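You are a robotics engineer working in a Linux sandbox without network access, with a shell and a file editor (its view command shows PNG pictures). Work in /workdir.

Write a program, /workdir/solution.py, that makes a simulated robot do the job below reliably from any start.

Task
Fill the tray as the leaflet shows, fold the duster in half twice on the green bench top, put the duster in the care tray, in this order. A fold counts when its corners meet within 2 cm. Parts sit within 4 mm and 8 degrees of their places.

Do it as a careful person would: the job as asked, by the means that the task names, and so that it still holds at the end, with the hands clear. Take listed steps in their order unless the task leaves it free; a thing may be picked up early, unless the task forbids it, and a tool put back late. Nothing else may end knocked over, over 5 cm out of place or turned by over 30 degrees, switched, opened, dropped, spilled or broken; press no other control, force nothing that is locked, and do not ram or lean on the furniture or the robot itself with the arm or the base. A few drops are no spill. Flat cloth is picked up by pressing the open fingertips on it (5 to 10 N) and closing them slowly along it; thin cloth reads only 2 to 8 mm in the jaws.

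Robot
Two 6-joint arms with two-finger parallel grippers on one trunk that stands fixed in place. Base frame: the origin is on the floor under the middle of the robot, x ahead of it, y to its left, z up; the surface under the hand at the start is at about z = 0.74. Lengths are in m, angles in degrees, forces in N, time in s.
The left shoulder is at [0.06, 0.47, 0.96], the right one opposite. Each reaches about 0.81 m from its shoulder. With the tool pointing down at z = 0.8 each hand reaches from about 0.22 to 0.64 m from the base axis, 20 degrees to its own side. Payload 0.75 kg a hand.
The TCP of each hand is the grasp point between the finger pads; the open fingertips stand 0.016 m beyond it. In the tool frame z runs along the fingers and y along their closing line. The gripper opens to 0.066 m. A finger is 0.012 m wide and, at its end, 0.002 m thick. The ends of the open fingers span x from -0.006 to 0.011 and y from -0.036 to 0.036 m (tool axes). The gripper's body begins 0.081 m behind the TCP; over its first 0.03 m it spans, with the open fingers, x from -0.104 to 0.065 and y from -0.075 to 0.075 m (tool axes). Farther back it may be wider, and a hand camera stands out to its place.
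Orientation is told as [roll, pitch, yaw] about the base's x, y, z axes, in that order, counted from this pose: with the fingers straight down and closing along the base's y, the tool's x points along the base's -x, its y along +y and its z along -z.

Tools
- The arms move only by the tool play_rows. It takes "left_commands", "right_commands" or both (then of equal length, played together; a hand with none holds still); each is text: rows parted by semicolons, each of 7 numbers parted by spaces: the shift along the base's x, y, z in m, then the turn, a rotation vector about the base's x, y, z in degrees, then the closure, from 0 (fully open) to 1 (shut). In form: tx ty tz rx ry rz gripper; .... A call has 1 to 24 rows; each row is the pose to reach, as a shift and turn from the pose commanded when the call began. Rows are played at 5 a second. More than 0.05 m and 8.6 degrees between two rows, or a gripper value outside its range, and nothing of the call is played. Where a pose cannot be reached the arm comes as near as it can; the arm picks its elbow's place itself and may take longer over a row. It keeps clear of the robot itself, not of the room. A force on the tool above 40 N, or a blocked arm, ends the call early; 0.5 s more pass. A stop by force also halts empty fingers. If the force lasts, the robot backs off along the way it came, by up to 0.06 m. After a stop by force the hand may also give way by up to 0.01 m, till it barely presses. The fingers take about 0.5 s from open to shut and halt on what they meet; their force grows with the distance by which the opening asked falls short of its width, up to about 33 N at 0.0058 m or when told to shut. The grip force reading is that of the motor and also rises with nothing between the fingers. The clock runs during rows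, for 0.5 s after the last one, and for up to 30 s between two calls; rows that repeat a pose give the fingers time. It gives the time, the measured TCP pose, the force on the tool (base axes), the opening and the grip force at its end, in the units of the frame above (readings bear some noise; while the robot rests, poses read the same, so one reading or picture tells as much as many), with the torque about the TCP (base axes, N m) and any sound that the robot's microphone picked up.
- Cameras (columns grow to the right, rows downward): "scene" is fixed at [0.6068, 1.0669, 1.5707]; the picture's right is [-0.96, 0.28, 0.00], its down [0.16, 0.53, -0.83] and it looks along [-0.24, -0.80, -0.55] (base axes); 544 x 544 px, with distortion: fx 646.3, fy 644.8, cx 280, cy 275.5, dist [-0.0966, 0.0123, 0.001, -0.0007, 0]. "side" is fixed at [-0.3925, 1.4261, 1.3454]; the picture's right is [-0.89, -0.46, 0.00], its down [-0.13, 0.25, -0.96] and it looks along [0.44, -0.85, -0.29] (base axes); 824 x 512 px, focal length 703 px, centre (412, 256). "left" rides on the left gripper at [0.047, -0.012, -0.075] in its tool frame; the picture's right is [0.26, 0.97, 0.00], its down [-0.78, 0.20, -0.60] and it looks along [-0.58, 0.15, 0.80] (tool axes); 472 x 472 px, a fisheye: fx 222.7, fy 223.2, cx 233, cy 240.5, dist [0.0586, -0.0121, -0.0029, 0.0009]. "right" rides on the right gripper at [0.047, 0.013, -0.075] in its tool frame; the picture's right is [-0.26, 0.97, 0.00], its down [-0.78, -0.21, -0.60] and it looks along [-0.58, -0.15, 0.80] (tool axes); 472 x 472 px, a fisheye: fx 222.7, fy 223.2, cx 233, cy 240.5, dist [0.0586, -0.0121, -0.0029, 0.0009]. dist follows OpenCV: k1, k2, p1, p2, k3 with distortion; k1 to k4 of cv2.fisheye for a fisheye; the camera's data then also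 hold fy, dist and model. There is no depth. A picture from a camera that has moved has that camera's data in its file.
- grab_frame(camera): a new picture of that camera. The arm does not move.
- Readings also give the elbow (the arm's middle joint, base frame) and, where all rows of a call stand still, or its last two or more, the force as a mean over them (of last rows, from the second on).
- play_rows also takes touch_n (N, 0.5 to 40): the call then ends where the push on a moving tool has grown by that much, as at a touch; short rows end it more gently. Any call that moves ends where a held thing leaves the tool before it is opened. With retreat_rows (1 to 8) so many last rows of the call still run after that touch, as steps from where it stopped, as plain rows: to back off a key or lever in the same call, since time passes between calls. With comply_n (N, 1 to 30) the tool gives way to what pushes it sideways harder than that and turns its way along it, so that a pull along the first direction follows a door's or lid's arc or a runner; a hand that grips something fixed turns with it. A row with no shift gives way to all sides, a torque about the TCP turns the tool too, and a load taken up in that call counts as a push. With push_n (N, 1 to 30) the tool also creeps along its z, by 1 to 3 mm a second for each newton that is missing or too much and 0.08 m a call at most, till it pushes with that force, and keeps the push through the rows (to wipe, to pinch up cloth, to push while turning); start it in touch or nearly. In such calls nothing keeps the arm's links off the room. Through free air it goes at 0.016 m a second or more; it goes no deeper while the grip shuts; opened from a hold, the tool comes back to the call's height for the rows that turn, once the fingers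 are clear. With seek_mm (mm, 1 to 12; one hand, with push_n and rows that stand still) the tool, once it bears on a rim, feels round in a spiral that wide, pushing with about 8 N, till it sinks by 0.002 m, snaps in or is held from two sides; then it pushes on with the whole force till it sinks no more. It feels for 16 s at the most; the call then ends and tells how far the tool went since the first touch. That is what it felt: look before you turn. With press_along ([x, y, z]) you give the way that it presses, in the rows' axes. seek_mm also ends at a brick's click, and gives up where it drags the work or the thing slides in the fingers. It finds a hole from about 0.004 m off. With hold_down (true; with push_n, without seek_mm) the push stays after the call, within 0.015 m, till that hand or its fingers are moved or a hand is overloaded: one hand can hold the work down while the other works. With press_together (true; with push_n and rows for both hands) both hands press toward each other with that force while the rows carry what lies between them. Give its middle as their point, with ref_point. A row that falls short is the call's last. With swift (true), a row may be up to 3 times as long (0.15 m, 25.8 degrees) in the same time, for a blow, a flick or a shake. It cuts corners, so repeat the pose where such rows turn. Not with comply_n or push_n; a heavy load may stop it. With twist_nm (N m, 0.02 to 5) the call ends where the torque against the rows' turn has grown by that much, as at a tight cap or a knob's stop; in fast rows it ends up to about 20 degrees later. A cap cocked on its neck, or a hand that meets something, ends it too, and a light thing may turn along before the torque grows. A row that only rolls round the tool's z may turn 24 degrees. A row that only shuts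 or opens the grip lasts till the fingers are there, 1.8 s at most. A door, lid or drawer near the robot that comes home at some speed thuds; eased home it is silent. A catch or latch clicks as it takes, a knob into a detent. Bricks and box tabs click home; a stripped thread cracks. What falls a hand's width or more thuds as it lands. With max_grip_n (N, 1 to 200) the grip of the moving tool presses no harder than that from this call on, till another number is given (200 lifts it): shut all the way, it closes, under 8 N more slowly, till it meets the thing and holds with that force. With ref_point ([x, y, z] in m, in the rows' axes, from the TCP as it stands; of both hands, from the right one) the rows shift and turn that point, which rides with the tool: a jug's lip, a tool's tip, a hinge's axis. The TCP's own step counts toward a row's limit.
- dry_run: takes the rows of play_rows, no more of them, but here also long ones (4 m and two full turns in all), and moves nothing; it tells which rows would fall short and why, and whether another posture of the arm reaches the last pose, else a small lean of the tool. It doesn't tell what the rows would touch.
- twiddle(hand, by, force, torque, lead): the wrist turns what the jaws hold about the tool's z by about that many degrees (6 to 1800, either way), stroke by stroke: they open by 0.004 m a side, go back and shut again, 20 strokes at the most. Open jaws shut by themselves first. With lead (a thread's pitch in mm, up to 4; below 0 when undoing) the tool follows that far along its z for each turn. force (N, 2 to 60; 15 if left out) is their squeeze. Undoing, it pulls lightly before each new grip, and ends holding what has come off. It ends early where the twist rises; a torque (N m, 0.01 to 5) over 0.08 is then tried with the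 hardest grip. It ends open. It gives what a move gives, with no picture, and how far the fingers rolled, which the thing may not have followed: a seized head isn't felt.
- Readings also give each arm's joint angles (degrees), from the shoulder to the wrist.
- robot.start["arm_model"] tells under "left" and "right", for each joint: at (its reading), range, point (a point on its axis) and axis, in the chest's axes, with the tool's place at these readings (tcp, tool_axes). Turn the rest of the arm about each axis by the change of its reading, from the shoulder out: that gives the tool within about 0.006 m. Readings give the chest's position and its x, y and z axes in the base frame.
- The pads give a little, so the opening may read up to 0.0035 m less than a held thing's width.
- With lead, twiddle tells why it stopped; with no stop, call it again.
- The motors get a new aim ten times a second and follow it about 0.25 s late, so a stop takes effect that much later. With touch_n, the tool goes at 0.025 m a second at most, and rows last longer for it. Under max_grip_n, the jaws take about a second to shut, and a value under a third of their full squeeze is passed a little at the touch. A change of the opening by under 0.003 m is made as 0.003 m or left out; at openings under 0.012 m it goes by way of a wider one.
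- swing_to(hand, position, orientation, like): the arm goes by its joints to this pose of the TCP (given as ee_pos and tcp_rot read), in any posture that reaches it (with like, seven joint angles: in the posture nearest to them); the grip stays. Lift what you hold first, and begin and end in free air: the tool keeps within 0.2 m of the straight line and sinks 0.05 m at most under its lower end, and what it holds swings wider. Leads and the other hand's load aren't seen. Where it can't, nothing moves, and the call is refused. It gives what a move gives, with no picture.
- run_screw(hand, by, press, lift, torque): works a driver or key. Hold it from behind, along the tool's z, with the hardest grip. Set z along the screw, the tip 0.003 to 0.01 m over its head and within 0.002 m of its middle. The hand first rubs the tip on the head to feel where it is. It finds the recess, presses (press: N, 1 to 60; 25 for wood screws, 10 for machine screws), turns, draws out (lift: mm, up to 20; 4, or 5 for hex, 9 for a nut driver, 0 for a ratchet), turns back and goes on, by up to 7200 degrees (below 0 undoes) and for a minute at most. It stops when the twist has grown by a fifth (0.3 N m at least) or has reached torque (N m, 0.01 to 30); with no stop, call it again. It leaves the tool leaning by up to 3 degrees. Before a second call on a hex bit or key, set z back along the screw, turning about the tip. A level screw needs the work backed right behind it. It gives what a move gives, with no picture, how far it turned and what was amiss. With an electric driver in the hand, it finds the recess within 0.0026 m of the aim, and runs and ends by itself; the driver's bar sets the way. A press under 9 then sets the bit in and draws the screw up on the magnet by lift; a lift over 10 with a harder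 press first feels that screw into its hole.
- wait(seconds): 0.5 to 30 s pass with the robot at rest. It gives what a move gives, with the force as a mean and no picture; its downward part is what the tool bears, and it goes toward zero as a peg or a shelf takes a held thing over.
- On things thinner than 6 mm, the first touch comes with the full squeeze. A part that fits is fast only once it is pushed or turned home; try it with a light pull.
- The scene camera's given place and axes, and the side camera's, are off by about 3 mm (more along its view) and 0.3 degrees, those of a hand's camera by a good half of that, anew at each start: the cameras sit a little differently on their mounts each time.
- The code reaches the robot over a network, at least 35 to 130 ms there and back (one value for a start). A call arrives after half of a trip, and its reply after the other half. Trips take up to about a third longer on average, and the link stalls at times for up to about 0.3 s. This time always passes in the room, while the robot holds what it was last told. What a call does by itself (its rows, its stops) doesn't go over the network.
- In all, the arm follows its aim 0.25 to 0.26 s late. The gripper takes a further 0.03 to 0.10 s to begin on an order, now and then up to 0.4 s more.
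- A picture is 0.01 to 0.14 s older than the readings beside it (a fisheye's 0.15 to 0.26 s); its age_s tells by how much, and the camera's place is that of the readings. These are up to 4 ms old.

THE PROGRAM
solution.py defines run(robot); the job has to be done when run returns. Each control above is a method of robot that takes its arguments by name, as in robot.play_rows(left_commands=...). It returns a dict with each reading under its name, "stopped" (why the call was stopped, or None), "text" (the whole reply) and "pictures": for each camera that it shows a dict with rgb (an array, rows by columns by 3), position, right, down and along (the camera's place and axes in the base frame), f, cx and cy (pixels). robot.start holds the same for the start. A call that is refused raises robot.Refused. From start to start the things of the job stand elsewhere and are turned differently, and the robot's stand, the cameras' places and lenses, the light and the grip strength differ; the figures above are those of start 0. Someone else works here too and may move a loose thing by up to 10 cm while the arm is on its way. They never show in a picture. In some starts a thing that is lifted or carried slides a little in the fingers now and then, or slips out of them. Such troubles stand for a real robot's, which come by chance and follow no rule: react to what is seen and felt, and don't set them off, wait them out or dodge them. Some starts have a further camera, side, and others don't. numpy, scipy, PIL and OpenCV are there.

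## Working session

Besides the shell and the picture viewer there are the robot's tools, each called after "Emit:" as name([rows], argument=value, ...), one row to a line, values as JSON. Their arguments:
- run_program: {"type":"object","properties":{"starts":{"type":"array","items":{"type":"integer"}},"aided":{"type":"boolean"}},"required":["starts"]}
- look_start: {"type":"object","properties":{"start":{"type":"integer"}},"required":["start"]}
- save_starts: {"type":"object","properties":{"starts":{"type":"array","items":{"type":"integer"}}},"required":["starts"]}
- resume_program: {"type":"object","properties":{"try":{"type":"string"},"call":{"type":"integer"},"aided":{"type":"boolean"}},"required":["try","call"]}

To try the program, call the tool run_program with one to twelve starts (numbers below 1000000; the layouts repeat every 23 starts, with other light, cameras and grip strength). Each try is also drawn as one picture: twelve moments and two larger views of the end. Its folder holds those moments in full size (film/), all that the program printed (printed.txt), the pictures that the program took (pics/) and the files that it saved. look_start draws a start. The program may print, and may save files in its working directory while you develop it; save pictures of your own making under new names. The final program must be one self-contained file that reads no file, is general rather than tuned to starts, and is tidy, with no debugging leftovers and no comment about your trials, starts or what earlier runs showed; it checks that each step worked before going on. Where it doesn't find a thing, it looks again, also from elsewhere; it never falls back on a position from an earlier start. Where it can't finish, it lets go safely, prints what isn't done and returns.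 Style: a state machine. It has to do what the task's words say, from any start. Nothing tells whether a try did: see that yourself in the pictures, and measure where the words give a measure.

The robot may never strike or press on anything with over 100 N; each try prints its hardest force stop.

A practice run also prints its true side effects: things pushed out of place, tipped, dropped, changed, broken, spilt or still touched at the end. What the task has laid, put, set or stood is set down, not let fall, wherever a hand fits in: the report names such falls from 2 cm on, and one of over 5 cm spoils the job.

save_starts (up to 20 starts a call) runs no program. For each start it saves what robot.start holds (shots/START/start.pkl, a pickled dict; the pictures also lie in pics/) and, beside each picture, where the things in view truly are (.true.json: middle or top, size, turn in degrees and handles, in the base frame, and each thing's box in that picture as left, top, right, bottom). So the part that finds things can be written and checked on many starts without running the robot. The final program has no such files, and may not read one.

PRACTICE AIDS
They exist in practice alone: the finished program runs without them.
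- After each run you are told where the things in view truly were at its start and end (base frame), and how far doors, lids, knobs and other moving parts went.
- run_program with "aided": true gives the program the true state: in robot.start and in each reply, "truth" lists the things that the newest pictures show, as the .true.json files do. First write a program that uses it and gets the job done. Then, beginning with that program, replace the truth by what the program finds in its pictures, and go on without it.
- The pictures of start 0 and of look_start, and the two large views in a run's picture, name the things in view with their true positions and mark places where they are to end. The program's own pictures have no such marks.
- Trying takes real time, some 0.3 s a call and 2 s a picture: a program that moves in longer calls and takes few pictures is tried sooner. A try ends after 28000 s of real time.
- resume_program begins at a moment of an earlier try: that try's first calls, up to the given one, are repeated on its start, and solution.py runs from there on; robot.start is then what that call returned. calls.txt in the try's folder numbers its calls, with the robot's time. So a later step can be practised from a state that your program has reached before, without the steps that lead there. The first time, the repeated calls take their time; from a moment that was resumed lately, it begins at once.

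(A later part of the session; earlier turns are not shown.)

```bash
cd /workdir; cat src/s5_cloth.py
```

```text
class Folding:
    """Spreads the duster, folds it and puts it into the tray.

    Limp cloth is laid flat by drawing it up over the bench's front edge; spreading and both folds make use of that."""

    # The fingertips' ways for laying the hanging duster down: x from the front edge, and height.
    # They differ by whether it was nearly flat, and by whether it is to lie beyond the hands.
    LAYS = {(False, False): [(-0.03, 0.33), (-0.03, 0.215), (0.08, 0.195), (0.2, 0.09), (0.27, 0.03), (0.305, 0.008)],
            (False, True): [(0.34, 0.32), (0.345, 0.29), (0.3, 0.25), (0.22, 0.175), (0.14, 0.085), (0.09, 0.03), (0.065, 0.008)],
            (True, False): [(-0.03, 0.33), (-0.03, 0.17), (0.07, 0.16), (0.18, 0.08), (0.245, 0.025), (0.275, 0.008)],
            (True, True): [(0.34, 0.32), (0.345, 0.265), (0.24, 0.195), (0.16, 0.12), (0.09, 0.04), (0.06, 0.008)]}
    FOLDS = [((0.014, 0.014), (15, 15), 0.008), ((0.022, 0.016), (24, 37), 0.003)]   # each hand's inset and lean; the fingers' pace
    STOWING = [(-0.2, 0.05), (-0.14, 0.068), (-0.09, 0.065), (-0.03, 0.05), (0.015, 0.03), (0.038, 0.015), (0.052, 0.008)]   # way past the berth, and height

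    def __init__(self, body, site):
        self.body, self.site, self.hands = body, site, Handling(body)
        self.left, self.right = body.arms
        self.outline = self.spot = None
        self.edges = []           # sightings of the bench's front edge
        self.plan = None          # what the next state is to work on
        self.held = []            # where the hands let go of the duster after the last hang
        self.smoothed = self.hangs = self.reviews = 0
        self.flats = 0            # how often it has lain nearly square since the last fold; small flaws then pass
        self.folds = 0
        self.facing = 0.0         # the heading of the last crease's side
        self.gape = 0.0           # how far apart the corners seem to be after the second fold
        self.random = np.random.default_rng(0)

    @property
    def front(self):
        """The x of the bench's front edge."""
        return float(np.median(self.edges))

    @property
    def place(self):
        """The middle of the spot where the duster is spread."""
        tray = apply(self.site.tray.frame, np.array([[1, 1, 0], [-1, 1, 0]]) * np.r_[TRAY.HALF, 0])
        return at((self.front + 0.03 + SIDE / 2, max(0.0, tray[:, 1].max() + SIDE / 2 + 0.05)))

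    @property
    def berth(self):
        """The middle of the duster's place in the tray."""
        return apply(self.site.tray.frame, [(TRAY.INSERT_FROM + TRAY.WALL - TRAY.HALF[0]) / 2, 0, 0])

    @property
    def tolerance(self):
        """The most by which the corners may seem to be apart. Flaws hide inside the stack, so it is strict while there is time to fold again."""
        return np.interp(PATIENCE - self.body.clock, [500, 600, 1500, 2500], [0.04, 0.02, 0.019, 0.015])

    @property
    def nearly_flat(self):
        return self.outline.area > 0.6 * SIDE ** 2

    def both(self):
        return zip(self.body.arms, (1, -1))

    @staticmethod
    def leaning(arm, pos, yaw, least=0):
        """The fingertips at pos, leaning away from the shoulder as far as the reach asks."""
        poses = [over(pos, yaw, lean, arm.azimuth(pos)) for lean in range(least, 81, 2)]
        return next((hand for hand in poses if arm.stretch(hand) < arm.LONGEST - 0.005), poses[-1])

    @staticmethod
    def level(arm, pos, closing, least=0):
        """A pose with both fingertips on the bench at pos and the closing line near a heading; None if out of reach."""
        azimuth = arm.azimuth(pos)
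        side = wrap(closing - 90 - azimuth, 180)
        for share in (1, 0.8, 0.6, 0.4, 0.2, 0):
            for lean in range(least, int(25 + 20 * (1 - share * abs(side) / 90)), 2):
                hand = over(pos, azimuth + share * side, lean)
                if arm.reaches(hand) and arm.reaches(shifted(hand, UP * 0.06)) and arm.spares_trunk(hand):
                    return hand
        return None

    def find_front(self):
        """Has both hands look down on the bench's front edge."""
        for x, yaw in ((0.3, 10), (0.35, 40), (0.27, -20), (0.4, 0)):
            self.body.go({arm: [raised(arm.pose, 0.15), (tool(at((x, 0.17 * side), 0.2), -yaw * side), FULL_OPEN)] for arm, side in self.both()}, rest=2)
            self.edges += [x for arm in self.body.arms for x in [self.body.picture(arm).find_bench_edge()] if x is not None]
            if len(self.edges) > 1:
                return
        raise Setback("the bench's edge was not found")

    def look(self):
        """Looks the duster over from above with both hands, till its whole outline is known."""
        body, pictures, spot = self.body, [], self.spot
        if spot is None:
            seen = self.site.CELLS[self.site.yellow]
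            spot = np.median(seen, axis=0) if len(seen) else (0.45, 0.1)
        for attempt, yaw in enumerate((80, 50, 85, 20, 80)):
            middle = at((np.clip(spot[0], 0.32, 0.52), np.clip(spot[1], -0.3, 0.3)), 0.26)
            body.go({arm: [raised(arm.pose, 0.12), (self.leaning(arm, middle + [0, 0.12 * side, 0], -yaw * side, 16), FULL_OPEN)]
                     for arm, side in self.both()}, rest=2)
            pictures += [body.picture(arm) for arm in body.arms]
            self.outline = outline = Outline(pictures)
            if not outline.found:
                spot = (0.42, 0.25 * (-1) ** attempt)
            elif len(outline.unseen):
                spot = (outline.middle + outline.unseen.mean(axis=0)) / 2
            else:
                break
        if not outline.found:
            raise Setback("the duster was not found on the bench")
        self.spot = outline.middle
        return outline

    def spread(self):
        """Looks how the duster lies and chooses the next step to get it flat."""
        if not self.edges:
            self.find_front()
        self.folds = 0
        outline = self.look()
        askew = wrap(heading(outline.corners[1] - outline.corners[0]), 90)
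        if outline.area > 0.9 * SIDE ** 2 and outline.stray < 0.02 and abs(askew) < 25 and dist(outline.middle, self.place) < 0.07:
            flaws = [0.281 - outline.sides.min(), outline.stray - 0.012, np.ptp(outline.diagonals) - 0.006, 0.402 - outline.diagonals.min()]
            self.flats += 1
            if max(flaws) < min(self.flats - 1, 7) * 0.001:
                return State.FOLD
            if outline.sides.min() > (0.255, 0.274, 0.278, 1)[self.smoothed]:
                return State.SMOOTH
        self.smoothed, self.hangs = 0, self.hangs + 1
        tips = [tip for tip in outline.tips() if tip.pos[0] > self.front - 0.005]
        return (self.hangs < 7 and self.choose_pair(tips)) or self.choose_tip(tips)

    def choose_pair(self, tips):
        """Plans to hang the duster by the two tips that are most likely neighbouring corners, and not by the same two again."""
        chance = {tip: (tip.odds + 0.08) * self.random.uniform(0.7, 1) for tip in tips}
        again = {tip: any(dist(tip.pos, spot) < 0.08 for spot in self.held) for tip in tips}
        flat, across = self.nearly_flat, 0.5 if self.outline.area < 0.4 * SIDE ** 2 else 0
        pairs = [(chance[a] * chance[b] * np.interp(dist(a.pos, b.pos) / SIDE, [0.45, 0.85, 1.05, 1.15], [0, 1, 1, across])
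                  * (0.03 if again[a] and again[b] else 1), a, b) for a in tips for b in tips if 20 < heading(a.pos - b.pos) < 160]
        for worth, a, b in sorted(pairs, key=lambda pair: -pair[0]):
            for lean in (0, 12, 24) if worth > (0.002 if flat else 0.015) else ():
                pinches = {self.left: self.corner_pinch(self.left, a, b, lean), self.right: self.corner_pinch(self.right, b, a, lean)}
                if all(pinches.values()) and not clash(*(hand for hand, _ in pinches.values())):
                    whole = self.outline.bow(a, b) < 0.015 and 0.9 < dist(a.pos, b.pos) / SIDE < 1.05
                    beyond = np.cross(self.outline.middle - b.pos, unit(a.pos - b.pos))[2] > 0.04
                    self.plan = pinches, SIDE - 0.02 if flat else SIDE - 0.075 if whole else 0.32, beyond
                    return State.HANG
        return None

    def corner_pinch(self, arm, tip, other, lean):
        """The pose for a pinch at a tip, and the turn that leaves it untwisted on the way to the other; None if out of reach.

        A crumpled duster opens best if held right at its edge. On a nearly flat one the ridge is to run toward
        the other hand: it then hangs without a hem, and flaps fall open."""
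        half = np.sign(wrap(tip.inward - heading(other.pos - tip.pos))) * min(tip.angles[1] / 2, 45)
        edge, flank = tip.inward - half, tip.inward + half
        closing, across = (flank, edge) if self.nearly_flat else (edge, flank)
        spot = tip.pos + (0.029 * along(closing) + 0.0115 * along(across) if abs(half) > 32 else 0.028 * along(tip.inward))
        hand = self.level(arm, spot, closing if abs(half) > 32 else tip.inward, lean)
        return None if hand is None or spot[0] < self.front + 0.012 else (hand, wrap(-90 * np.sign(arm.shoulder[1]) - edge))

    def choose_tip(self, tips):
        """Plans to drag the duster by one tip."""
        singles = [((tip.odds + 0.05) * self.random.uniform(0.6, 1) * (tilt(hand) - 80), arm, hand) for arm in self.body.arms for tip in tips
                   for hand in [self.level(arm, tip.pos + 0.026 * along(tip.inward), tip.inward)] if hand is not None]
        if not singles:
            raise Setback("the duster is out of reach")
        self.plan = max(singles, key=lambda single: single[0])[1:]
        return State.DRAG

    def take(self, hands, opening, push=Handling.PUSH):
        for arm in self.body.arms:
            if arm not in hands:
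                self.body.park(arm)
        self.body.go({arm: [raised(arm.pose, 0.12), (shifted(hand, UP * 0.09), opening)] for arm, hand in hands.items()})
        self.hands.pinch(hands, opening, push)

    def draw_out(self, arm):
        """Lets the duster hang from one hand and lays it along the bench."""
        self.spot, self.held, self.hangs, side = self.place, [], 0, np.sign(arm.shoulder[1])
        course = [(-0.13, 0.42), (-0.13, 0.42), (-0.13, 0.38), (-0.06, 0.23), (0.05, 0.09), (0.16 + 0.04 * side, 0.02)]
        spots = [at(self.spot + [-0.03, side * y, 0], height) for y, height in course]
        first = fingertips(arm) + UP * np.clip(BENCH_Z + 0.3 - arm.pos[2], 0, 0.2)
        self.body.move({arm: [self.leaning(arm, first, heading(arm.pose[:3, 1]) - 90)]
                        + [self.leaning(arm, spot, arm.azimuth(spot)) for spot in spots]}, step=0.03, rest=1)
        self.hands.release([arm])

    def drag(self):
        arm, hand = self.plan
        self.take({arm: hand}, 0.04, 9)
        self.draw_out(arm)
        return State.SPREAD

    def hang(self):
        """Lets the duster hang from both hands, stretches it, and lays it down on the side of the hands where it lay."""
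        (pinches, most, beyond), arms = self.plan, self.body.arms
        self.held = [pinches[arm][0][:3, 3] for arm in arms]
        self.take({arm: pinches[arm][0] for arm in arms}, 0.042, 10 if self.nearly_flat else 8)
        self.spot = self.place
        across = fingertips(self.left) - fingertips(self.right)
        start, span, turned = fingertips(self.right) + across / 2, dist(across[:2], 0), wrap(90 - heading(across))
        first = {arm: arm.azimuth(arm.pos) + wrap(heading(arm.pose[:3, 1]) - 90 - arm.azimuth(arm.pos)) for arm in arms}
        last = {arm: side * np.clip(side * (first[arm] + pinches[arm][1]), -92, 15) for arm, side in self.both()}

        def paths(course):
            for lean in (0, 12, 24, 36):
                ways = {arm: [self.leaning(arm, middle + side * span / 2 * along(90 - turned * (1 - share)), first[arm] + share * (last[arm] - first[arm]), lean)
                              for middle, share in course] for arm, side in self.both()}
                if not any(map(clash, *ways.values())):
                    break
            return ways

        span = min(span, most)
        top = at((self.front + (0.2 if beyond else 0.08), self.spot[1]), 0.33)
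        self.hands.carry(paths([(start + UP * 0.12, 0)] + [(at(start, 0.26) * (1 - s) + top * s, s) for s in (0.25, 0.5, 0.75, 1)]), step=0.03)
        span = self.hands.stretch(most, 15 if self.nearly_flat and self.hangs > 4 else 7)
        self.spot = self.spot + [0, max(0, span - 0.26) / 2, 0]
        lay = paths([(at((self.front + x, self.spot[1]), height), 1) for x, height in self.LAYS[self.nearly_flat, beyond]])
        flat = {arm: self.level(arm, apply(lay[arm][-1], FINGERTIPS[:3, 3]), last[arm] + 90) for arm in arms}
        flat = {arm: lay[arm][-1] if hand is None or dist(offset(hand, lay[arm][-1])[3:], 0) > 45 else hand for arm, hand in flat.items()}
        self.hands.carry(lay if clash(*flat.values()) else {arm: lay[arm][:-1] + [flat[arm]] for arm in arms}, step=0.025)
        self.held = [fingertips(arm) for arm in arms]
        self.hands.level(arms, 6)
        outward = {arm: np.array([-1 if beyond else 1, side, 0]) for arm, side in self.both()}
        closing = {arm: unit(arm.pose[:3, 1] * [1, 1, 0]) for arm in arms}
        self.hands.stroke(arms, 0.05, 6, {arm: 0.022 * closing[arm] * np.sign(closing[arm] @ outward[arm]) for arm in arms})
        self.hands.lift(arms, 0.06)
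        return State.SPREAD

    def smooth(self):
        """Draws out a short side or the shorter diagonal, since only a true square folds with its corners together."""
        outline, self.smoothed = self.outline, self.smoothed + 1
        ends = outline.points[outline.diagonals.argmin()::2]
        lack = min(max(0.413, outline.diagonals.mean() + 0.002), outline.diagonals.max() + 0.004 * (np.ptp(outline.diagonals) < 0.006)) - outline.diagonals.min()
        if 0.29 - outline.sides.min() > max(lack, 0.008):
            ends, lack = np.roll(outline.points, -outline.sides.argmin(), axis=0)[:2], 0.29 - outline.sides.min()
        spots = [end + 0.03 * unit(outline.middle - end) for end in ends]
        spots = min(spots, spots[::-1], key=lambda pair: max(dist(arm.shoulder, spot) for arm, spot in zip(self.body.arms, pair)))
        options = [{arm: self.leaning(arm, spot, arm.azimuth(spot), lean) for arm, spot in zip(self.body.arms, spots)} for lean in (10, 25, 40)]
        self.hands.draw_apart(next((hands for hands in options if not clash(*hands.values())), options[-1]), min(lack, 0.03))
        return State.SPREAD

    def slide(self):
        """Turns the folded duster and takes it to its place."""
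        middle = self.outline.middle
        arm = self.left if middle[1] > -0.03 else self.right
        self.body.park(self.body.other(arm))
        self.spot, self.facing = self.place + [0.01 if self.folds == 1 else -0.04, 0, 0], self.facing + self.plan
        self.hands.slide(arm, middle, self.spot, self.plan)
        return State.REVIEW

    def abreast(self, span, leans, course):
        """Paths for the hands side by side, facing each other. The course gives x from the front edge, height and most pitch."""
        def hand(arm, side, lean, x, height, most):
            spot = at((self.front + x, self.place[1] + side * span / 2), height)
            poses = [pose(spot, turn([0, pitch, 0])) @ over(np.zeros(3), -90 * side, lean) for pitch in range(most, -1, -5)]
            return next((frame for frame in poses if arm.bends_to(frame)), poses[-1])

        return {arm: [hand(arm, side, lean, *point) for point in course] for (arm, side), lean in zip(self.both(), leans)}

    def fold(self):
        """Lifts the duster by its middle line, so that the halves hang together, and lays both the same way."""
        body, hands, arms = self.body, self.hands, self.body.arms
        insets, leans, pace = self.FOLDS[self.folds]
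        sides = {arm: self.outline.side(90 * side) for arm, side in self.both()}
        body.go({arm: [over((a + b) / 2 + UP * 0.13, heading(b - a) + 90, lean - 5)] for (arm, (a, b)), lean in zip(sides.items(), leans)}, rest=2)
        close = {arm: Outline([body.picture(arm)]) for arm in arms}
        frames = [close[arm].measure(*sides[arm]) if close[arm].found else None for arm in arms]
        if any(frame is None for frame in frames):
            raise Setback("the duster no longer lies as it did")
        if self.folds:
            frames[1] = frames[0] @ pose([0, apply(inverse(frames[0]), frames[1][:3, 3])[1], 0], turn(UP * 180))
        hands.pinch({arm: over(apply(frame, [0, inset, 0]), heading(frame[:3, 1]), lean)
                     for arm, frame, inset, lean in zip(arms, frames, insets, leans)}, FULL_OPEN, pace=pace, neat=True)
        span = dist(fingertips(self.left), fingertips(self.right))
        hands.carry({arm: [shifted(arm.pose, UP * 0.12)] for arm in arms})
        hands.carry(self.abreast(span, leans, [(0.08, 0.16, 0)]), step=0.025)
        span = hands.stretch(span if self.folds else SIDE - sum(insets) + 0.004)
        course = [(-0.03, 0.16, 10), (-0.03, 0.075, 15), (0.03, 0.07, 25), (0.09, 0.05, 35), (0.145, 0.02, 35), (0.17, 0.008, 35), (0.18, 0.003, 35)]
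        hands.carry(self.abreast(span, leans, course), step=0.018)
        hands.release(arms, 0.022, np.array([1.3, 0, 0]))
        self.folds, self.facing, self.spot = self.folds + 1, 0.0, at((self.front + 0.13, self.place[1]))
        self.held = []
        self.smoothed = self.hangs = self.reviews = self.flats = 0
        return State.REVIEW

    def peel(self):
        """Takes the top layer of a badly folded duster by its open corner and shakes the folds out."""
        start, end = self.outline.side(self.facing + 180)
        corner = start if self.folds == 2 else max(start, end, key=lambda point: point[1])
        inward = heading(self.outline.middle - corner)
        self.folds, hand = 0, self.level(self.left, corner + 0.03 * along(inward), inward)
        if hand is not None:
            self.take({self.left: hand}, 0.036, 9)
            self.draw_out(self.left)
        return State.SPREAD

    def review(self):
        """Looks whether the last fold is good, and what comes next."""
        outline, self.reviews = self.look(), self.reviews + 1
        misfit = outline.misfit(SIDE / self.folds, SIDE / 2)
        if misfit > 0.06:
            return State.SPREAD
        if self.reviews > 5 or (self.folds == 1 and misfit > (0.0165 if self.reviews == 1 else 0.022)):
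            return State.PEEL
        start, end = outline.side(self.facing)
        self.facing = heading(end - start) - 90
        if self.folds == 2:
            self.gape = outline.gape(self.facing)
            if self.gape > self.tolerance + 0.003 * (self.reviews > 1):
                return State.PEEL
        wanted, leeway = (-90, 18) if self.folds == 1 else (heading(self.berth - outline.middle), 10)
        self.plan = np.clip(wrap(wanted - self.facing), -105, 105)
        if abs(self.plan) > leeway or dist(outline.middle, self.place) > 0.08:
            return State.SLIDE
        return State.FOLD if self.folds == 1 else State.STOW

    def stow(self):
        """Takes the folded duster by the middle of its last crease, which ties all layers, and draws it into the tray.

        It goes low and straight: lifted or drawn askew, the layers would slide on each other."""
        body, site, arm = self.body, self.site, self.right
        body.park(self.left)
        site.view_tray()
        start, end = self.outline.side(self.facing)
        yaw = heading(end - start)
        body.travel(arm, over((start + end) / 2 + UP * 0.14, yaw, 10))
        close = Outline([body.picture(arm)])
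        crease = close.measure(start, end) if close.found else None
        if crease is None:
            raise Setback("the duster no longer lies as it did")
        self.take({arm: over(apply(crease, [0, 0.02, 0]), yaw, 15)}, 0.05)
        way = unit(self.berth - self.outline.middle)
        course = [over(self.berth + way * past + UP * height, heading(way) + 90, 15) for past, height in self.STOWING]
        site.stowed, self.facing = True, heading(way)
        self.hands.carry({arm: [over(fingertips(arm) + way * 0.02, yaw, 15)] + course}, step=0.018)
        self.hands.release([arm], 0.024)
        return State.CONFIRM

    def confirm(self):
        """Looks whether the duster lies in the tray, still folded."""
        site = self.site
        self.body.park(self.left)
        self.outline = outline = Outline([site.view_tray(-0.06, yaw) for yaw in (20, -15)], TRAY.FLOOR)
        if not outline.found or site.from_tray(outline.ring).min() > 0:
            site.stowed = False
            return State.REVIEW if self.folds else State.SPREAD
        x, y = ((outline.ring - site.tray.pos[:2]) @ site.tray.frame[:2, :2]).T
        inside = x.max() < TRAY.INSERT_FROM + 0.03 and x.min() > -TRAY.HALF[0] - 0.005 and np.abs(y).max() < TRAY.HALF[1] + 0.005
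        folded = self.folds == 2 and outline.misfit(SIDE / 2, SIDE / 2) < 0.035 and outline.gape(self.facing) < self.tolerance + 0.005
        return State.INSPECT if inside and folded else State.UNPACK

    def unpack(self):
        """Takes a duster that came to lie badly out of the tray again."""
        arm, site, cells = self.right, self.site, self.outline.GRID[self.outline.mask > 0]
        wanted = apply(site.tray.frame, [-0.06, 0.02, 0])
        spot = cells[np.linalg.norm(cells - wanted, axis=1).argmin()]
        spot = at(spot + 0.02 * unit(self.outline.middle - spot), TRAY.FLOOR)
        self.folds = 0
        self.take({arm: self.leaning(arm, spot, arm.azimuth(spot))}, 0.04)
        self.draw_out(arm)
        site.stowed = False
        return State.SPREAD

    def recover(self):
        """After a setback: lays down what the hands have lifted, clears them, and starts from a new look."""
        body = self.body
        holding = [arm for arm in body.arms if self.hands.holds(arm) and arm.aim_width == 0]
        if any(fingertips(arm)[2] > BENCH_Z + 0.05 or fingertips(arm)[0] < self.front + 0.02 for arm in holding):
            ahead = max(0.0, self.front + 0.1 - min(fingertips(arm)[0] for arm in body.arms))
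            body.move({arm: [raised(arm.pose, 0.16), shifted(raised(arm.pose, 0.16), [ahead, 0, 0])] for arm in body.arms}, step=0.03)
            body.grip({body.other(holding[0]): FULL_OPEN}, rest=2)
            body.park(body.other(holding[0]))
            self.folds = 0
            self.draw_out(holding[0])
        elif holding:
            body.shift({arm: [UP * (BENCH_Z + 0.012 - fingertips(arm)[2])] * 2 for arm in holding})
        body.grip({arm: FULL_OPEN for arm in body.arms}, rest=2)
        body.move({arm: [raised(arm.pose, 0.15)] for arm in body.arms}, step=0.025)
        for arm in body.arms:
            body.unwind(arm)
        return State.CONFIRM if self.site.stowed else State.REVIEW if self.folds else State.SPREAD
```

```bash
cd /workdir; cat dev/e36.py; cat dev/cy.py | head -60; grep -n "clock" src/*.py
```

```text
"""the whole job with a log; on odd starts parts are dropped on purpose"""
from cy import *
N=int(os.path.basename(os.getcwd()).split('start')[1])
def drops(job,plan):
    c0=Filling.carry; count={}
    def carry(s,frames,**o):
        load=s.site.load; step=s.site.steps[0]; near=s.site.from_tray(frames[-1][None,:2,3])[0]<0
        for d in plan:
            if d[0]==step and (d[1]=='tray')==near and dist(frames[-1][:2,3],load.pose[:2,3])>0.04:
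                plan.remove(d); log('DROP',d)
                a=load.arm; end=load.hand_for(frames[-1]); start=load.hand_for(frames[0]) if len(frames)>1 else a.pose
                mid=nudged(start,offset(start,end)*d[2]); w=load.width+0.012
                s.body.move({a:[start,mid,(nudged(mid,offset(start,end)*0.02),w),(end,w),(end,0)]},step=0.03,rest=3)
                break
        return c0(s,frames,**o)
    Filling.carry=carry
def run(robot):
    job=prepare(robot); spies(job)
    spy(Site,'find_fallen',lambda s,r,p,part:r is not None and '%s heading %.0f tilt %.0f'%(apply(r,UP*part.height/2)*1e3,heading(r[:3,2]),tilt(r)))
    spy(Filling,'seize',lambda s,r,g,f,w,c:'%s yaw %.0f lean %.0f width %.1f'%(s.arm.side,heading(g[:3,1])-90,180-tilt(g),s.arm.width*1e3))
    spy(Filling,'free_spot',lambda s,r:'%s tilt %.0f'%(r[:3,3]*1e3,tilt(r)))
    spy(Filling,'inspect',lambda s,r:save(job))
    plans={1:[(3,'bench',0.5)],3:[(3,'tray',0.9),(4,'bench',0.3)],5:[(1,'bench',0.5)],7:[(1,'tray',0.8),(4,'tray',0.7)],9:[(0,'tray',0.8),(2,'tray',0.9),(4,'bench',0.6)],11:[(3,'bench',0.2),(4,'tray',0.95)]}
    drops(job,plans.get(N%12,[]))
    Job.PATIENCE=float(open('/workdir/dev/patience').read()); job.run(); log('END',job.site.filled,time.process_time())
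"""the real program with a log of the cloth steps"""
from cx import *
import pickle,os
def gaps(c): 
    if c is None: return '-'
    return ' '.join('%d%d:%.0f'%(i,j,dist(c[i],c[j])*1e3) for i in range(4) for j in range(i) if dist(c[i],c[j])<0.1)
def spies(job):
    f=job.folding; L,R=job.body.arms
    def say(s,o,*a):
        dus('look')
        return 'area %.2f stray %.0f fit %.0f sides %s diag %s front %.0f quad %s GAPS %s'%(o.area/SIDE**2,o.stray*1000,1000*o.misfit(SIDE/max(s.folds,1),SIDE/(2 if s.folds else 1)),(o.sides*1e3).round(),(o.diagonals*1e3).round(),s.front*1e3,(o.corners[:,:2]*1000).round().ravel(),gaps(corners()))
    spy(Folding,'look',say)
    def pin(s,r,hands,*a,**k):
        dus('pinched',job,'scene')
        return ' '.join('%s %.1f %s'%(x.side,x.width*1000,(fingertips(x)*1e3).round()) for x in hands)+' GAPS '+gaps(corners())
    spy(Handling,'pinch',pin)
    def st(s,r,most,*a):
        dus('hanging',job,'scene'); return 'span %.0f of %.0f pull %.1f widths %.1f %.1f GAPS %s'%(r*1e3,most*1e3,(R.force-L.force)[1],L.width*1e3,R.width*1e3,gaps(corners()))
    spy(Handling,'stretch',st)
    spy(Folding,'choose_pair',lambda s,r,t:r and 'most %.0f %s'%(s.plan[1]*1e3,'back' if s.plan[2] else 'forth'))
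    spy(Handling,'stroke',lambda s,r,arms,opening,*a,**k:opening==0 and ' '.join('%.1f'%(x.width*1e3) for x in arms))
    spy(Handling,'draw_apart',lambda s,r,h,l:'%.0f'%(l*1e3))
    spy(Outline,'gape',lambda s,r,fa:'%.1f'%(r*1e3))
    def conf(s,r): dus('end',job,'scene'); return '%s GAPS '%r.name+gaps(corners())
    spy(Folding,'confirm',conf)
    p0=Handling.press
    def press(s,hands,*a):
        log('   press',*['%s%.0f/%.0f'%((apply(h,FINGERTIPS[:3,3])[:2]*1e3).round(),heading(h[:3,1])-90,180-tilt(h)) for h in hands.values()]); return p0(s,hands,*a)
    Handling.press=press
    r0=Handling.release
    def release(s,arms,*a):
        if len(arms)==2: dus('placed',job,'scene'); log('   tips',*[(fingertips(x)*1e3).round() for x in arms],'GAPS',gaps(corners()))
        return r0(s,arms,*a)
    Handling.release=release
END=[9999]
def go(job,state,n=40,until=()):
    for _ in range(n):
        try: state=job.handlers[state]()
        except Setback as e: state=State.REGROUP if hasattr(job.filling,state.name.lower()) else State.RECOVER
        if state is State.DONE or state in until or (ev.REC.clock>END[0] and state in(State.SPREAD,State.PEEL)): break
    log('END',state); return state
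def save(job):
    pickle.dump({a.side:(a.errors,a.camera_shift) for a in job.body.arms},open('cal.pkl','wb')); pickle.dump(job.site.tray.frame,open('tray.pkl','wb')); pickle.dump(job.folding.edges,open('edge.pkl','wb'))
def run(robot):
    job=prepare(robot); spies(job); state=go(job,State.SURVEY,50,[State.SPREAD]); save(job); log('FILLED',job.site.filled)
    if state is State.SPREAD:
        state=go(job,state,30,[State.STOW,State.PEEL])
        if state in (State.STOW,State.PEEL): go(job,State.PEEL,30,[State.PEEL])
src/s1_core.py:9:PATIENCE = 4000                   # seconds on the robot's clock
src/s2_body.py:355:        self.robot, self.clock = robot, 0.0
src/s2_body.py:365:            self.clock = reply["clock"]
src/s3b_outline.py:22:    """The duster's outline, put together from pictures. Its ring runs anticlockwise."""
src/s3b_outline.py:75:        """Four corners that span the outline, anticlockwise, and how far the outline strays from their sides."""
src/s5_cloth.py:50:        return np.interp(PATIENCE - self.body.clock, [500, 600, 1500, 2500], [0.04, 0.02, 0.019, 0.015])
src/s9_main.py:19:        while state is not State.DONE and setbacks < self.SETBACKS and self.body.clock < PATIENCE:
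```

```bash
cd /workdir; sed -n 80,400p src/s1_core.py; cat src/s1b_shapes.py
```

```text
def tilt(frame):
    return float(np.degrees(np.arccos(np.clip(frame[2, 2], -1, 1))))


def from_line(points, start, end):
    """How far these points are from a stretch of line."""
    run = np.subtract(end, start)
    share = np.clip((points - start) @ run / (run @ run + 1e-12), 0, 1)
    return np.linalg.norm(points - start - share[..., None] * run, axis=-1)


def nudged(frame, step):
    """The frame shifted (m) and turned about its own origin (degrees)."""
    return pose(frame[:3, 3] + step[:3], turn(step[3:]) @ frame[:3, :3])


def offset(start, end):
    """The step that nudges start into end."""
    return np.r_[end[:3, 3] - start[:3, 3], turn_vector(end[:3, :3] @ start[:3, :3].T)]


def tool(pos, yaw=0.0, lean=0.0, toward=None):
    """A TCP pose with the fingers down, their tips leaning toward a heading."""
    axis = along((yaw if toward is None else toward) - 90)
    return pose(pos, turn(lean * axis) @ turn(yaw * UP) @ FINGERS_DOWN)


# ---------------------------------------------------------------- the arms

class Arm:
    """Kinematics of one arm, with a model of how the true hand lies off its readings.

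    The model's terms: six joint offsets, four sags under gravity, an offset of the tool and one of the shoulder."""

    JOINTS = [0, 1, 3, 4, 5, 6]
    LONGEST = 0.582               # from shoulder to wrist, with some bend left in the elbow
    SPREAD = np.array([1.3, 1.0, 1.0, 4.0, 2.0, 2.5] + [1.2] * 4
                      + [0.003] * 3 + [0.3, 0.3, 0.5] + [0.002] * 3 + [0.3] * 3)

    def __init__(self, side, start):
        model = start["arm_model"][side]
        chest = pose(start["chest position"], np.array(start["chest axes"]).T)
        self.side = side
        self.axis = unit(np.array(model["axis"])[self.JOINTS] @ chest[:3, :3].T)
        self.point = apply(chest, np.array(model["point"])[self.JOINTS])
        self.zero = np.array(model["at"])[self.JOINTS]
        self.range = np.array(model["range"])[self.JOINTS]
        self.home = chest @ pose(model["tcp"], Rotation.from_matrix(np.array(model["tool_axes"]).T).as_matrix())
        self.shoulder = self.point[1]
        self.errors = np.zeros(len(self.SPREAD))
        self.camera_shift = np.zeros(3)
        self.bench_tone = None    # the bench's colour in this hand's camera
        self.aim_width = start[side + "_gripper_width"]
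        self.posture = list(start[side + "_joint angles"])
        self.read(start)

    def read(self, reply):
        side = self.side
        rot = Rotation.from_euler("xyz", reply[side + "_tcp_rot"], degrees=True).as_matrix()
        self.reading = pose(reply[side + "_ee_pos"], rot @ FINGERS_DOWN)
        self.joints = np.array(reply[side + "_joint angles"])[self.JOINTS]
        self.width = reply[side + "_gripper_width"]
        self.force = np.array(reply[side + "_ft_force"])
        self.torque = np.array(reply[side + "_torque"])

    def chain(self, joints):
        """The TCP pose, and each joint's axis and a point on it."""
        rot, shift, axes, points = np.eye(3), np.zeros(3), [], []
        for axis, point, step in zip(self.axis, self.point, turn(self.axis * (joints - self.zero)[:, None])):
            axes.append(rot @ axis)
            points.append(rot @ point + shift)
            shift = shift + rot @ (point - step @ point)
            rot = rot @ step
        return pose(shift, rot) @ self.home, np.array(axes), np.array(points)

    @staticmethod
    def jacobian(tcp, axes, points):
        return np.vstack([np.radians(np.cross(axes, tcp[:3, 3] - points)).T, axes.T])

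    def correction(self, joints):
        """The transform from read to true poses in this posture, and its slope by the model's terms."""
        tcp, axes, points = self.chain(joints)
        e = self.errors
        lever = np.einsum("ij,ij->i", np.cross(tcp[:3, 3] - points[1:5], -UP), axes[1:5])
        true, axes, points = self.chain(joints + e[:6] + np.r_[0, e[6:10] * lever, 0])
        stand = pose(self.shoulder + e[16:19], turn(e[19:])) @ pose(-self.shoulder)
        true = stand @ true @ pose(e[10:13], turn(e[13:16]))
        by_joint = self.jacobian(true, axes, points)
        by_stand = np.eye(6)
        by_stand[:3, 3:] = np.radians(np.cross(np.eye(3), true[:3, 3] - self.shoulder)).T
        slope = np.hstack([by_joint, by_joint[:, 1:5] * lever, np.kron(np.eye(2), true[:3, :3]), by_stand])
        return true @ inverse(tcp), slope

    @property
    def pose(self):
        return self.correction(self.joints)[0] @ self.reading

    @property
    def pos(self):
        return self.pose[:3, 3]

    @property
    def twisted(self):
        return self.joints[4] < 6 or abs(self.joints[3]) > 110

    def solve(self, target, joints):
        """Joint angles for a read pose, found from a nearby posture."""
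        for _ in range(25):
            tcp, axes, points = self.chain(joints)
            weight = np.array([200.0] * 3 + [1.0] * 3)
            miss = offset(tcp, target) * weight
            if np.abs(miss).max() < 0.02:
                break
            slope = self.jacobian(tcp, axes, points) * weight[:, None]
            step = np.linalg.solve(slope.T @ slope + 1e-3 * np.eye(6), slope.T @ miss)
            joints = joints + step * min(1, 25 / np.abs(step).max())
        return joints

    def as_read(self, target, joints):
        """The reading at which the hand truly stands at target, and the joint angles there."""
        aim = target
        for _ in range(2):
            joints = self.solve(aim, joints)
            aim = inverse(self.correction(joints)[0]) @ target
        return aim, joints

    def azimuth(self, pos):
        return heading(np.subtract(pos[:2], self.shoulder[:2]))

    def stretch(self, target):
        """How far the wrist is from the shoulder."""
        return dist(apply(target, [0, 0, -0.2]), self.shoulder)

    def reaches(self, target):
        return self.stretch(target) < self.LONGEST

    def eased(self, target):
        """The pose, leaning outward if need be: a nearly straight arm goes astray."""
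        axis = unit(np.cross(target[:3, 2], target[:3, 3] - self.shoulder))
        poses = (nudged(target, np.r_[0, 0, 0, lean * axis]) for lean in np.arange(0, 40, 0.5))
        return next((frame for frame in poses if self.stretch(frame) < self.LONGEST + 0.007), target)

    def bends_to(self, target):
        """Whether the joints get to a pose near the present one, with some of their range to spare."""
        return self.within_range(self.as_read(target, self.joints)[1])

    def within_range(self, joints):
        return bool((np.abs(joints - self.range.mean(axis=1)) < np.ptp(self.range, axis=1) / 2 - 2).all())

    def glides_through(self, targets):
        """Whether the joints follow the way through these poses, and end it with the wrist well bent. A straight wrist gets stuck."""
        joints, start = self.joints, self.pose
        for target in targets:
            for share in np.linspace(0, 1, 7)[1:]:
                last, joints = joints, self.as_read(nudged(start, share * offset(start, target)), joints)[1]
                if joints[4] < min(10, self.joints[4] - 3) or np.abs(joints - last).max() > 45 or not self.within_range(joints):
                    return False
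            start = target
        return joints[4] > 12

    @staticmethod
    def spares_trunk(target):
        x, y, _ = apply(target, [0, 0, -0.2])
        return x > 0.19 or abs(y) > 0.3


# ---------------------------------------------------------------- what things look like

# A tone is log(R/G), log(B/G) and log(G), counted from the bench's, and the doubt about its hue, which grows
# where the picture is burnt out. A surface's hues lie between two ends, its brightness within a range.
COLOURS = {
    "bench": (-0.06, -0.02, 0.05, 0.0, -0.9, 0.25),
    "cloth": (0.27, -0.3, 0.36, -0.85, -0.9, 0.35),
    "lit cloth": (0.31, -0.52, 0.37, -1.0, -0.7, 0.45),
    "lid": (0.25, 0.08, 0.35, -1.4, -0.7, 0.35),
    "brass": (0.25, 0.05, 0.28, -0.55, -1.1, 0.35),
    "mirror": (0.05, -0.22, 0.12, -0.52, -0.8, -0.2),
    "cork": (0.3, -0.1, 0.46, -0.28, -0.7, 0.3),
    "bevel": (0.3, -0.12, 0.46, -0.28, -0.9, 0.3),
    "flank": (0.2, -0.18, 0.48, -0.3, -1.2, 0.1),
    "paper": (0.2, 0.0, 0.64, -0.12, -1.45, -0.2),
    "wax": (0.23, 0.0, 0.34, -0.27, -0.5, 0.35),
    "blue": (-0.02, 0.22, -0.23, 0.45, -1.3, -0.3),
    "lit blue": (0.12, 0.2, -0.23, 0.47, -1.1, 0.3),
    "amber": (0.33, -0.19, 0.68, -0.5, -1.25, -0.5),
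    "lit amber": (0.4, -0.15, 0.7, -0.45, -1.25, -0.3),
    "label": (0.07, -0.08, 0.22, 0.0, -0.55, 0.25),
    "lit label": (0.15, -0.02, 0.3, 0.08, -0.5, 0.5),
    "glass": (-0.04, -0.07, 0.25, -0.14, -1.45, -0.4),
    "lit glass": (0.2, -0.1, 0.65, -0.35, -1.3, -0.3),
    "cap": (0.07, 0.0, 0.22, 0.09, -1.5, 0.1),
    "black": (0.12, 0.02, 0.24, 0.1, -1.8, -0.6),
    "wood": (0.29, 0.0, 0.42, -0.27, -0.6, 0.35),
    "lit wood": (0.27, 0.06, 0.38, -0.25, -0.6, 0.5),
}
COLOUR = {name: index for index, name in enumerate(COLOURS)}
COLOUR_TABLE = np.array(list(COLOURS.values()), np.float32).T
ANY = -1


def likeness(tones, colour):
    """From 0 to 1: how well these tones fit a surface (an index, or an array of them)."""
    red, blue, last_red, last_blue, low, high = COLOUR_TABLE[:, colour]
    span_red, span_blue, red, blue = last_red - red, last_blue - blue, tones[..., 0] - red, tones[..., 1] - blue
    share = np.clip((red * span_red + blue * span_blue) / (span_red ** 2 + span_blue ** 2), 0, 1)
    miss = (red - share * span_red) ** 2 + (blue - share * span_blue) ** 2
    return 1 / (1 + (miss / tones[..., 3].clip(0.1) ** 2 + (tones[..., 2] - np.clip(tones[..., 2], low, high)) ** 2 / 0.3 ** 2) ** 2)


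class Edges:
    """Points on a thing's edges: each with its tangent, a direction across, and the surfaces before and after."""

    def __init__(self, pieces):
        columns = [[np.broadcast_to(c, np.shape(piece[0])[:2 if i < 3 else 1]) for i, c in enumerate(piece)] for piece in pieces]
        self.points, self.tangents, self.across, self.before, self.after = (np.concatenate(c) for c in zip(*columns))

    def only(self, keep):
        return Edges([(self.points[keep], self.tangents[keep], self.across[keep], self.before[keep], self.after[keep])])

    def moved(self, frame):
        rot = frame[:3, :3].T
        return Edges([(apply(frame, self.points), self.tangents @ rot, self.across @ rot, self.before, self.after)])


def straight(start, end, across, before, after, count):
    share = (np.arange(count)[:, None] + 0.5) / count
    return np.add(start, share * np.subtract(end, start)), unit(np.subtract(end, start)), np.array(across, float), before, after


def circle(count):
    angle = (np.arange(count) + 0.5) * 2 * np.pi / count
    return np.stack([np.cos(angle), np.sin(angle), 0 * angle], axis=1)


class Round:
    """A turned part. Its profile runs from the foot up, in mm: height, radius and the surface from there on."""

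    def __init__(self, name, profile, key, grip, least=(0.45, 0.38)):
        self.name = name
        self.z, self.r = np.array([[0, 0]] + [ring[:2] for ring in profile] + [[profile[-1][0], 0]]).T / 1000
        self.colours = [COLOUR[ring[2]] for ring in profile[:1] + profile]
        self.height, self.radius = self.z[-1], self.r.max()
        self.key_colour, self.key_height = COLOUR[key[0]], key[1]
        self.least, self.least_lit = least    # the lowest ratings that count as a find
        self.grip = grip          # the TCP's height over the foot when the part is held

    def lit(self):
        """The part as it looks when the light, or its glare from the tray, falls on its side."""
        names, other = list(COLOURS), copy(self)
        other.least = self.least_lit
        other.key_colour, *other.colours = [COLOUR.get("lit " + names[colour], colour) for colour in [self.key_colour] + self.colours]
        return other

    def hull(self):
        return np.concatenate([circle(16) * r + UP * z for z, r in zip(self.z, self.r)])

    def edges(self, eye):
        radial = circle(40)
        tangent = np.cross(UP, radial)
        rise, flare = np.diff(self.z), np.diff(self.r)
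        normals = unit(radial * rise[:, None, None] - UP * flare[:, None, None])
        rings = radial * self.r[:, None, None] + UP * self.z[:, None, None]
        facing = ((eye - rings[:-1]) * normals).sum(-1)
        pieces = []
        for i in range(1, len(self.z) - 1):
            lower, upper = facing[i - 1] > 0, facing[i] > 0
            rim = lower != upper
            colours = np.where(lower, self.colours[i - 1], self.colours[i])
            pieces.append((rings[i, rim], tangent[rim], unit(normals[i - 1] + normals[i])[rim], colours[rim], ANY))
            if self.colours[i - 1] != self.colours[i]:
                paint = (facing[i - 1] > 0.1 * dist(eye, 0)) & (facing[i] > 0.1 * dist(eye, 0))
                pieces.append((rings[i, paint], tangent[paint], unit(rings[i + 1] - rings[i])[paint],
                               self.colours[i - 1], self.colours[i]))
            for j in np.flatnonzero(upper != np.roll(upper, 1)):
                share = facing[i, j] / (facing[i, j] - facing[i, j - 1])
                ends = rings[i:i + 2, j] * (1 - share) + rings[i:i + 2, j - 1] * share
                length = dist(np.cross(ends[1] - ends[0], unit(eye)), 0)
                pieces.append(straight(*ends, normals[i, j], self.colours[i], ANY, int(length / 0.002)))
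        edges = Edges(pieces)
        way = edges.points[:, None] + unit(eye - edges.points)[:, None] * np.arange(0.002, 0.08, 0.003)[:, None]
        inside = np.hypot(way[..., 0], way[..., 1]) < np.interp(way[..., 2], self.z[1:-1], self.r[1:-1], 0, 0) - 0.0003
        return edges.only(~inside.any(axis=1))


TIN = Round("wax tin", [(0, 26.2, "mirror"), (30.4, 26.4, "brass"), (31, 25.8, "brass"), (31, 23.1, "lid")], ("lid", 0.031), 0.029)
BOTTLE = Round("oil bottle", [(0, 16.7, "glass"), (17.8, 17.1, "label"), (49, 17, "amber"), (56.1, 16.4, "amber"),
                              (70.8, 10.2, "cap"), (84, 10.1, "cap")], ("amber", 0.060), 0.046)
CORK = Round("cork block", [(0, 22.1, "paper"), (4.7, 22.1, "flank"), (30.5, 22, "bevel"), (34, 19, "cork")], ("cork", 0.030), 0.030, (0.4, 0.5))
STICK = Round("filler stick", [(0, 8, "blue"), (37.7, 7.8, "wax"), (46, 7.4, "wax"), (52, 3.6, "wax")], ("blue", 0.020), 0.040)
PARTS = (TIN, BOTTLE, CORK, STICK)


class Sunk:
    """A part as it shows when it stands in its pocket."""

    def __init__(self, part):
        self.part = part

    def edges(self, eye):
        edges = self.part.edges(eye)
        return edges.only(edges.points[:, 2] > Tray.DEPTH + 0.001)


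class Tray:
    """The care tray, about the middle of its underside; the insert lies at its +x end."""

    name = "care tray"
    HALF = np.array([0.152, 0.116])
    HEIGHT, WALL, FLOOR = 0.0287, 0.0056, 0.004
    INSERT_FROM, INSERT_TOP, DEPTH = 0.072, 0.016, 0.012
    # The leaflet's steps in their order: the part, its pocket's place and radius, and the yaw at which the fingers have room there.
    POCKETS = [(TIN, (0.109, 0.0748), 0.028, -45), (BOTTLE, (0.109, 0.0137), 0.018, 0), (CORK, (0.109, -0.0423), 0.023, 45),
               (STICK, (0.128, -0.0903), 0.009, 0), (STICK, (0.09, -0.0903), 0.009, 0)]

    def seat(self, step):
        _, place, _, yaw = self.POCKETS[step]
        return pose([*place, self.FLOOR], turn(UP * yaw))

    def edges(self, eye):
        wood, black, bench = COLOUR["wood"], COLOUR["black"], COLOUR["bench"]
        inner = self.HALF - self.WALL
        pieces = []
        for axis, sign in ((0, 1), (0, -1), (1, 1), (1, -1)):
            out, run = sign * np.eye(3)[axis], np.eye(3)[1 - axis]
            middle = out * self.HALF[axis] + UP * (self.HEIGHT if eye @ out < self.HALF[axis] else 0)
            pieces.append(straight(middle - run * inner[1 - axis], middle + run * inner[1 - axis], out, wood, bench, 48))
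            if (axis, sign) != (0, -1):
                middle = out * inner[axis] + UP * (self.INSERT_TOP if eye @ out < inner[axis] else self.HEIGHT)
                first = self.INSERT_FROM + 0.004 if axis else -inner[1]
                pieces.append(straight(middle + run * first, middle + run * inner[1 - axis], out, black, wood, 16 if axis else 36))
        front = np.array([self.INSERT_FROM, 0, self.FLOOR if eye[0] < self.INSERT_FROM else self.INSERT_TOP])
        pieces.append(straight(front - [0, inner[1], 0], front + [0, inner[1], 0], [-1, 0, 0], black, wood, 36))
        for _, place, radius, _ in self.POCKETS:
            radial = circle(int(radius * 1500))
            for level, other, sign in ((self.INSERT_TOP, self.FLOOR, 1), (self.FLOOR, self.INSERT_TOP, -1)):
                points = radial * radius + [*place, level]
                behind = points + (eye - points) * (other - level) / (eye[2] - level)
                seen = np.linalg.norm(behind[:, :2] - place, axis=1) < radius - 0.0005
                pieces.append((points[seen], np.cross(UP, radial)[seen], -radial[seen], black, wood))
        return Edges(pieces)


class BenchEdge:
    """The bench top's edge toward the robot; it runs along y."""

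    name = "bench"

    def edges(self, eye):
        return Edges([straight([0, -0.6, 0], [0, 0.5, 0], [-1, 0, 0], COLOUR["bench"], ANY, 110)])


class Fingers:
    """The fingers at an opening, in the tool's frame."""

    WEDGE = np.array([[-2, 0, 16.4], [9, 0, 16.4], [7.6, 4, 16.8], [36, 0, -59], [-10, 1, -59], [23.3, 35, -59], [-10, 35, -59]]) / 1000
    KNUCKLE = np.array([[x, y, z] for x, z in ((-0.02, -0.05), (0.019, -0.036), (0.032, -0.05), (0.034, -0.068), (-0.02, -0.08))
                        for y in (0.003, 0.038)])

    def __init__(self, width):
        self.width = width

    def both(self, points):
        return [(points + [0, self.width / 2, 0]) * [1, side, 1] for side in (1, -1)]

    def bulk(self):
        """Points all over the fingers and the underside of the gripper's body."""
        share = np.linspace(0, 1, 9)[:, None, None, None]
        wedge = (self.WEDGE[:3, None] * (1 - share) + self.WEDGE[3:] * share).reshape(-1, 3)
        body = [[x, y, -0.081] for x in np.linspace(-0.104, 0.065, 8) for y in np.linspace(-0.075, 0.075, 7)]
        return np.vstack(self.both(np.vstack([wedge, self.KNUCKLE])) + [body])

    def edges(self, eye):
        pieces = []
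        for wedge, side in zip(self.both(self.WEDGE), (1, -1)):
            for start, end, share, across in ((0, 4, 0.35, [-1, -side, 0]), (2, 5, 0.3, [1, side, 0]), (0, 1, 1, [0, -side, 1])):
                last = wedge[start] + share * (wedge[end] - wedge[start])
                pieces.append(straight(wedge[start], last, across, COLOUR["black"], ANY, 6 if share == 1 else 16))
        return Edges(pieces)


TRAY, BENCH = Tray(), BenchEdge()
```

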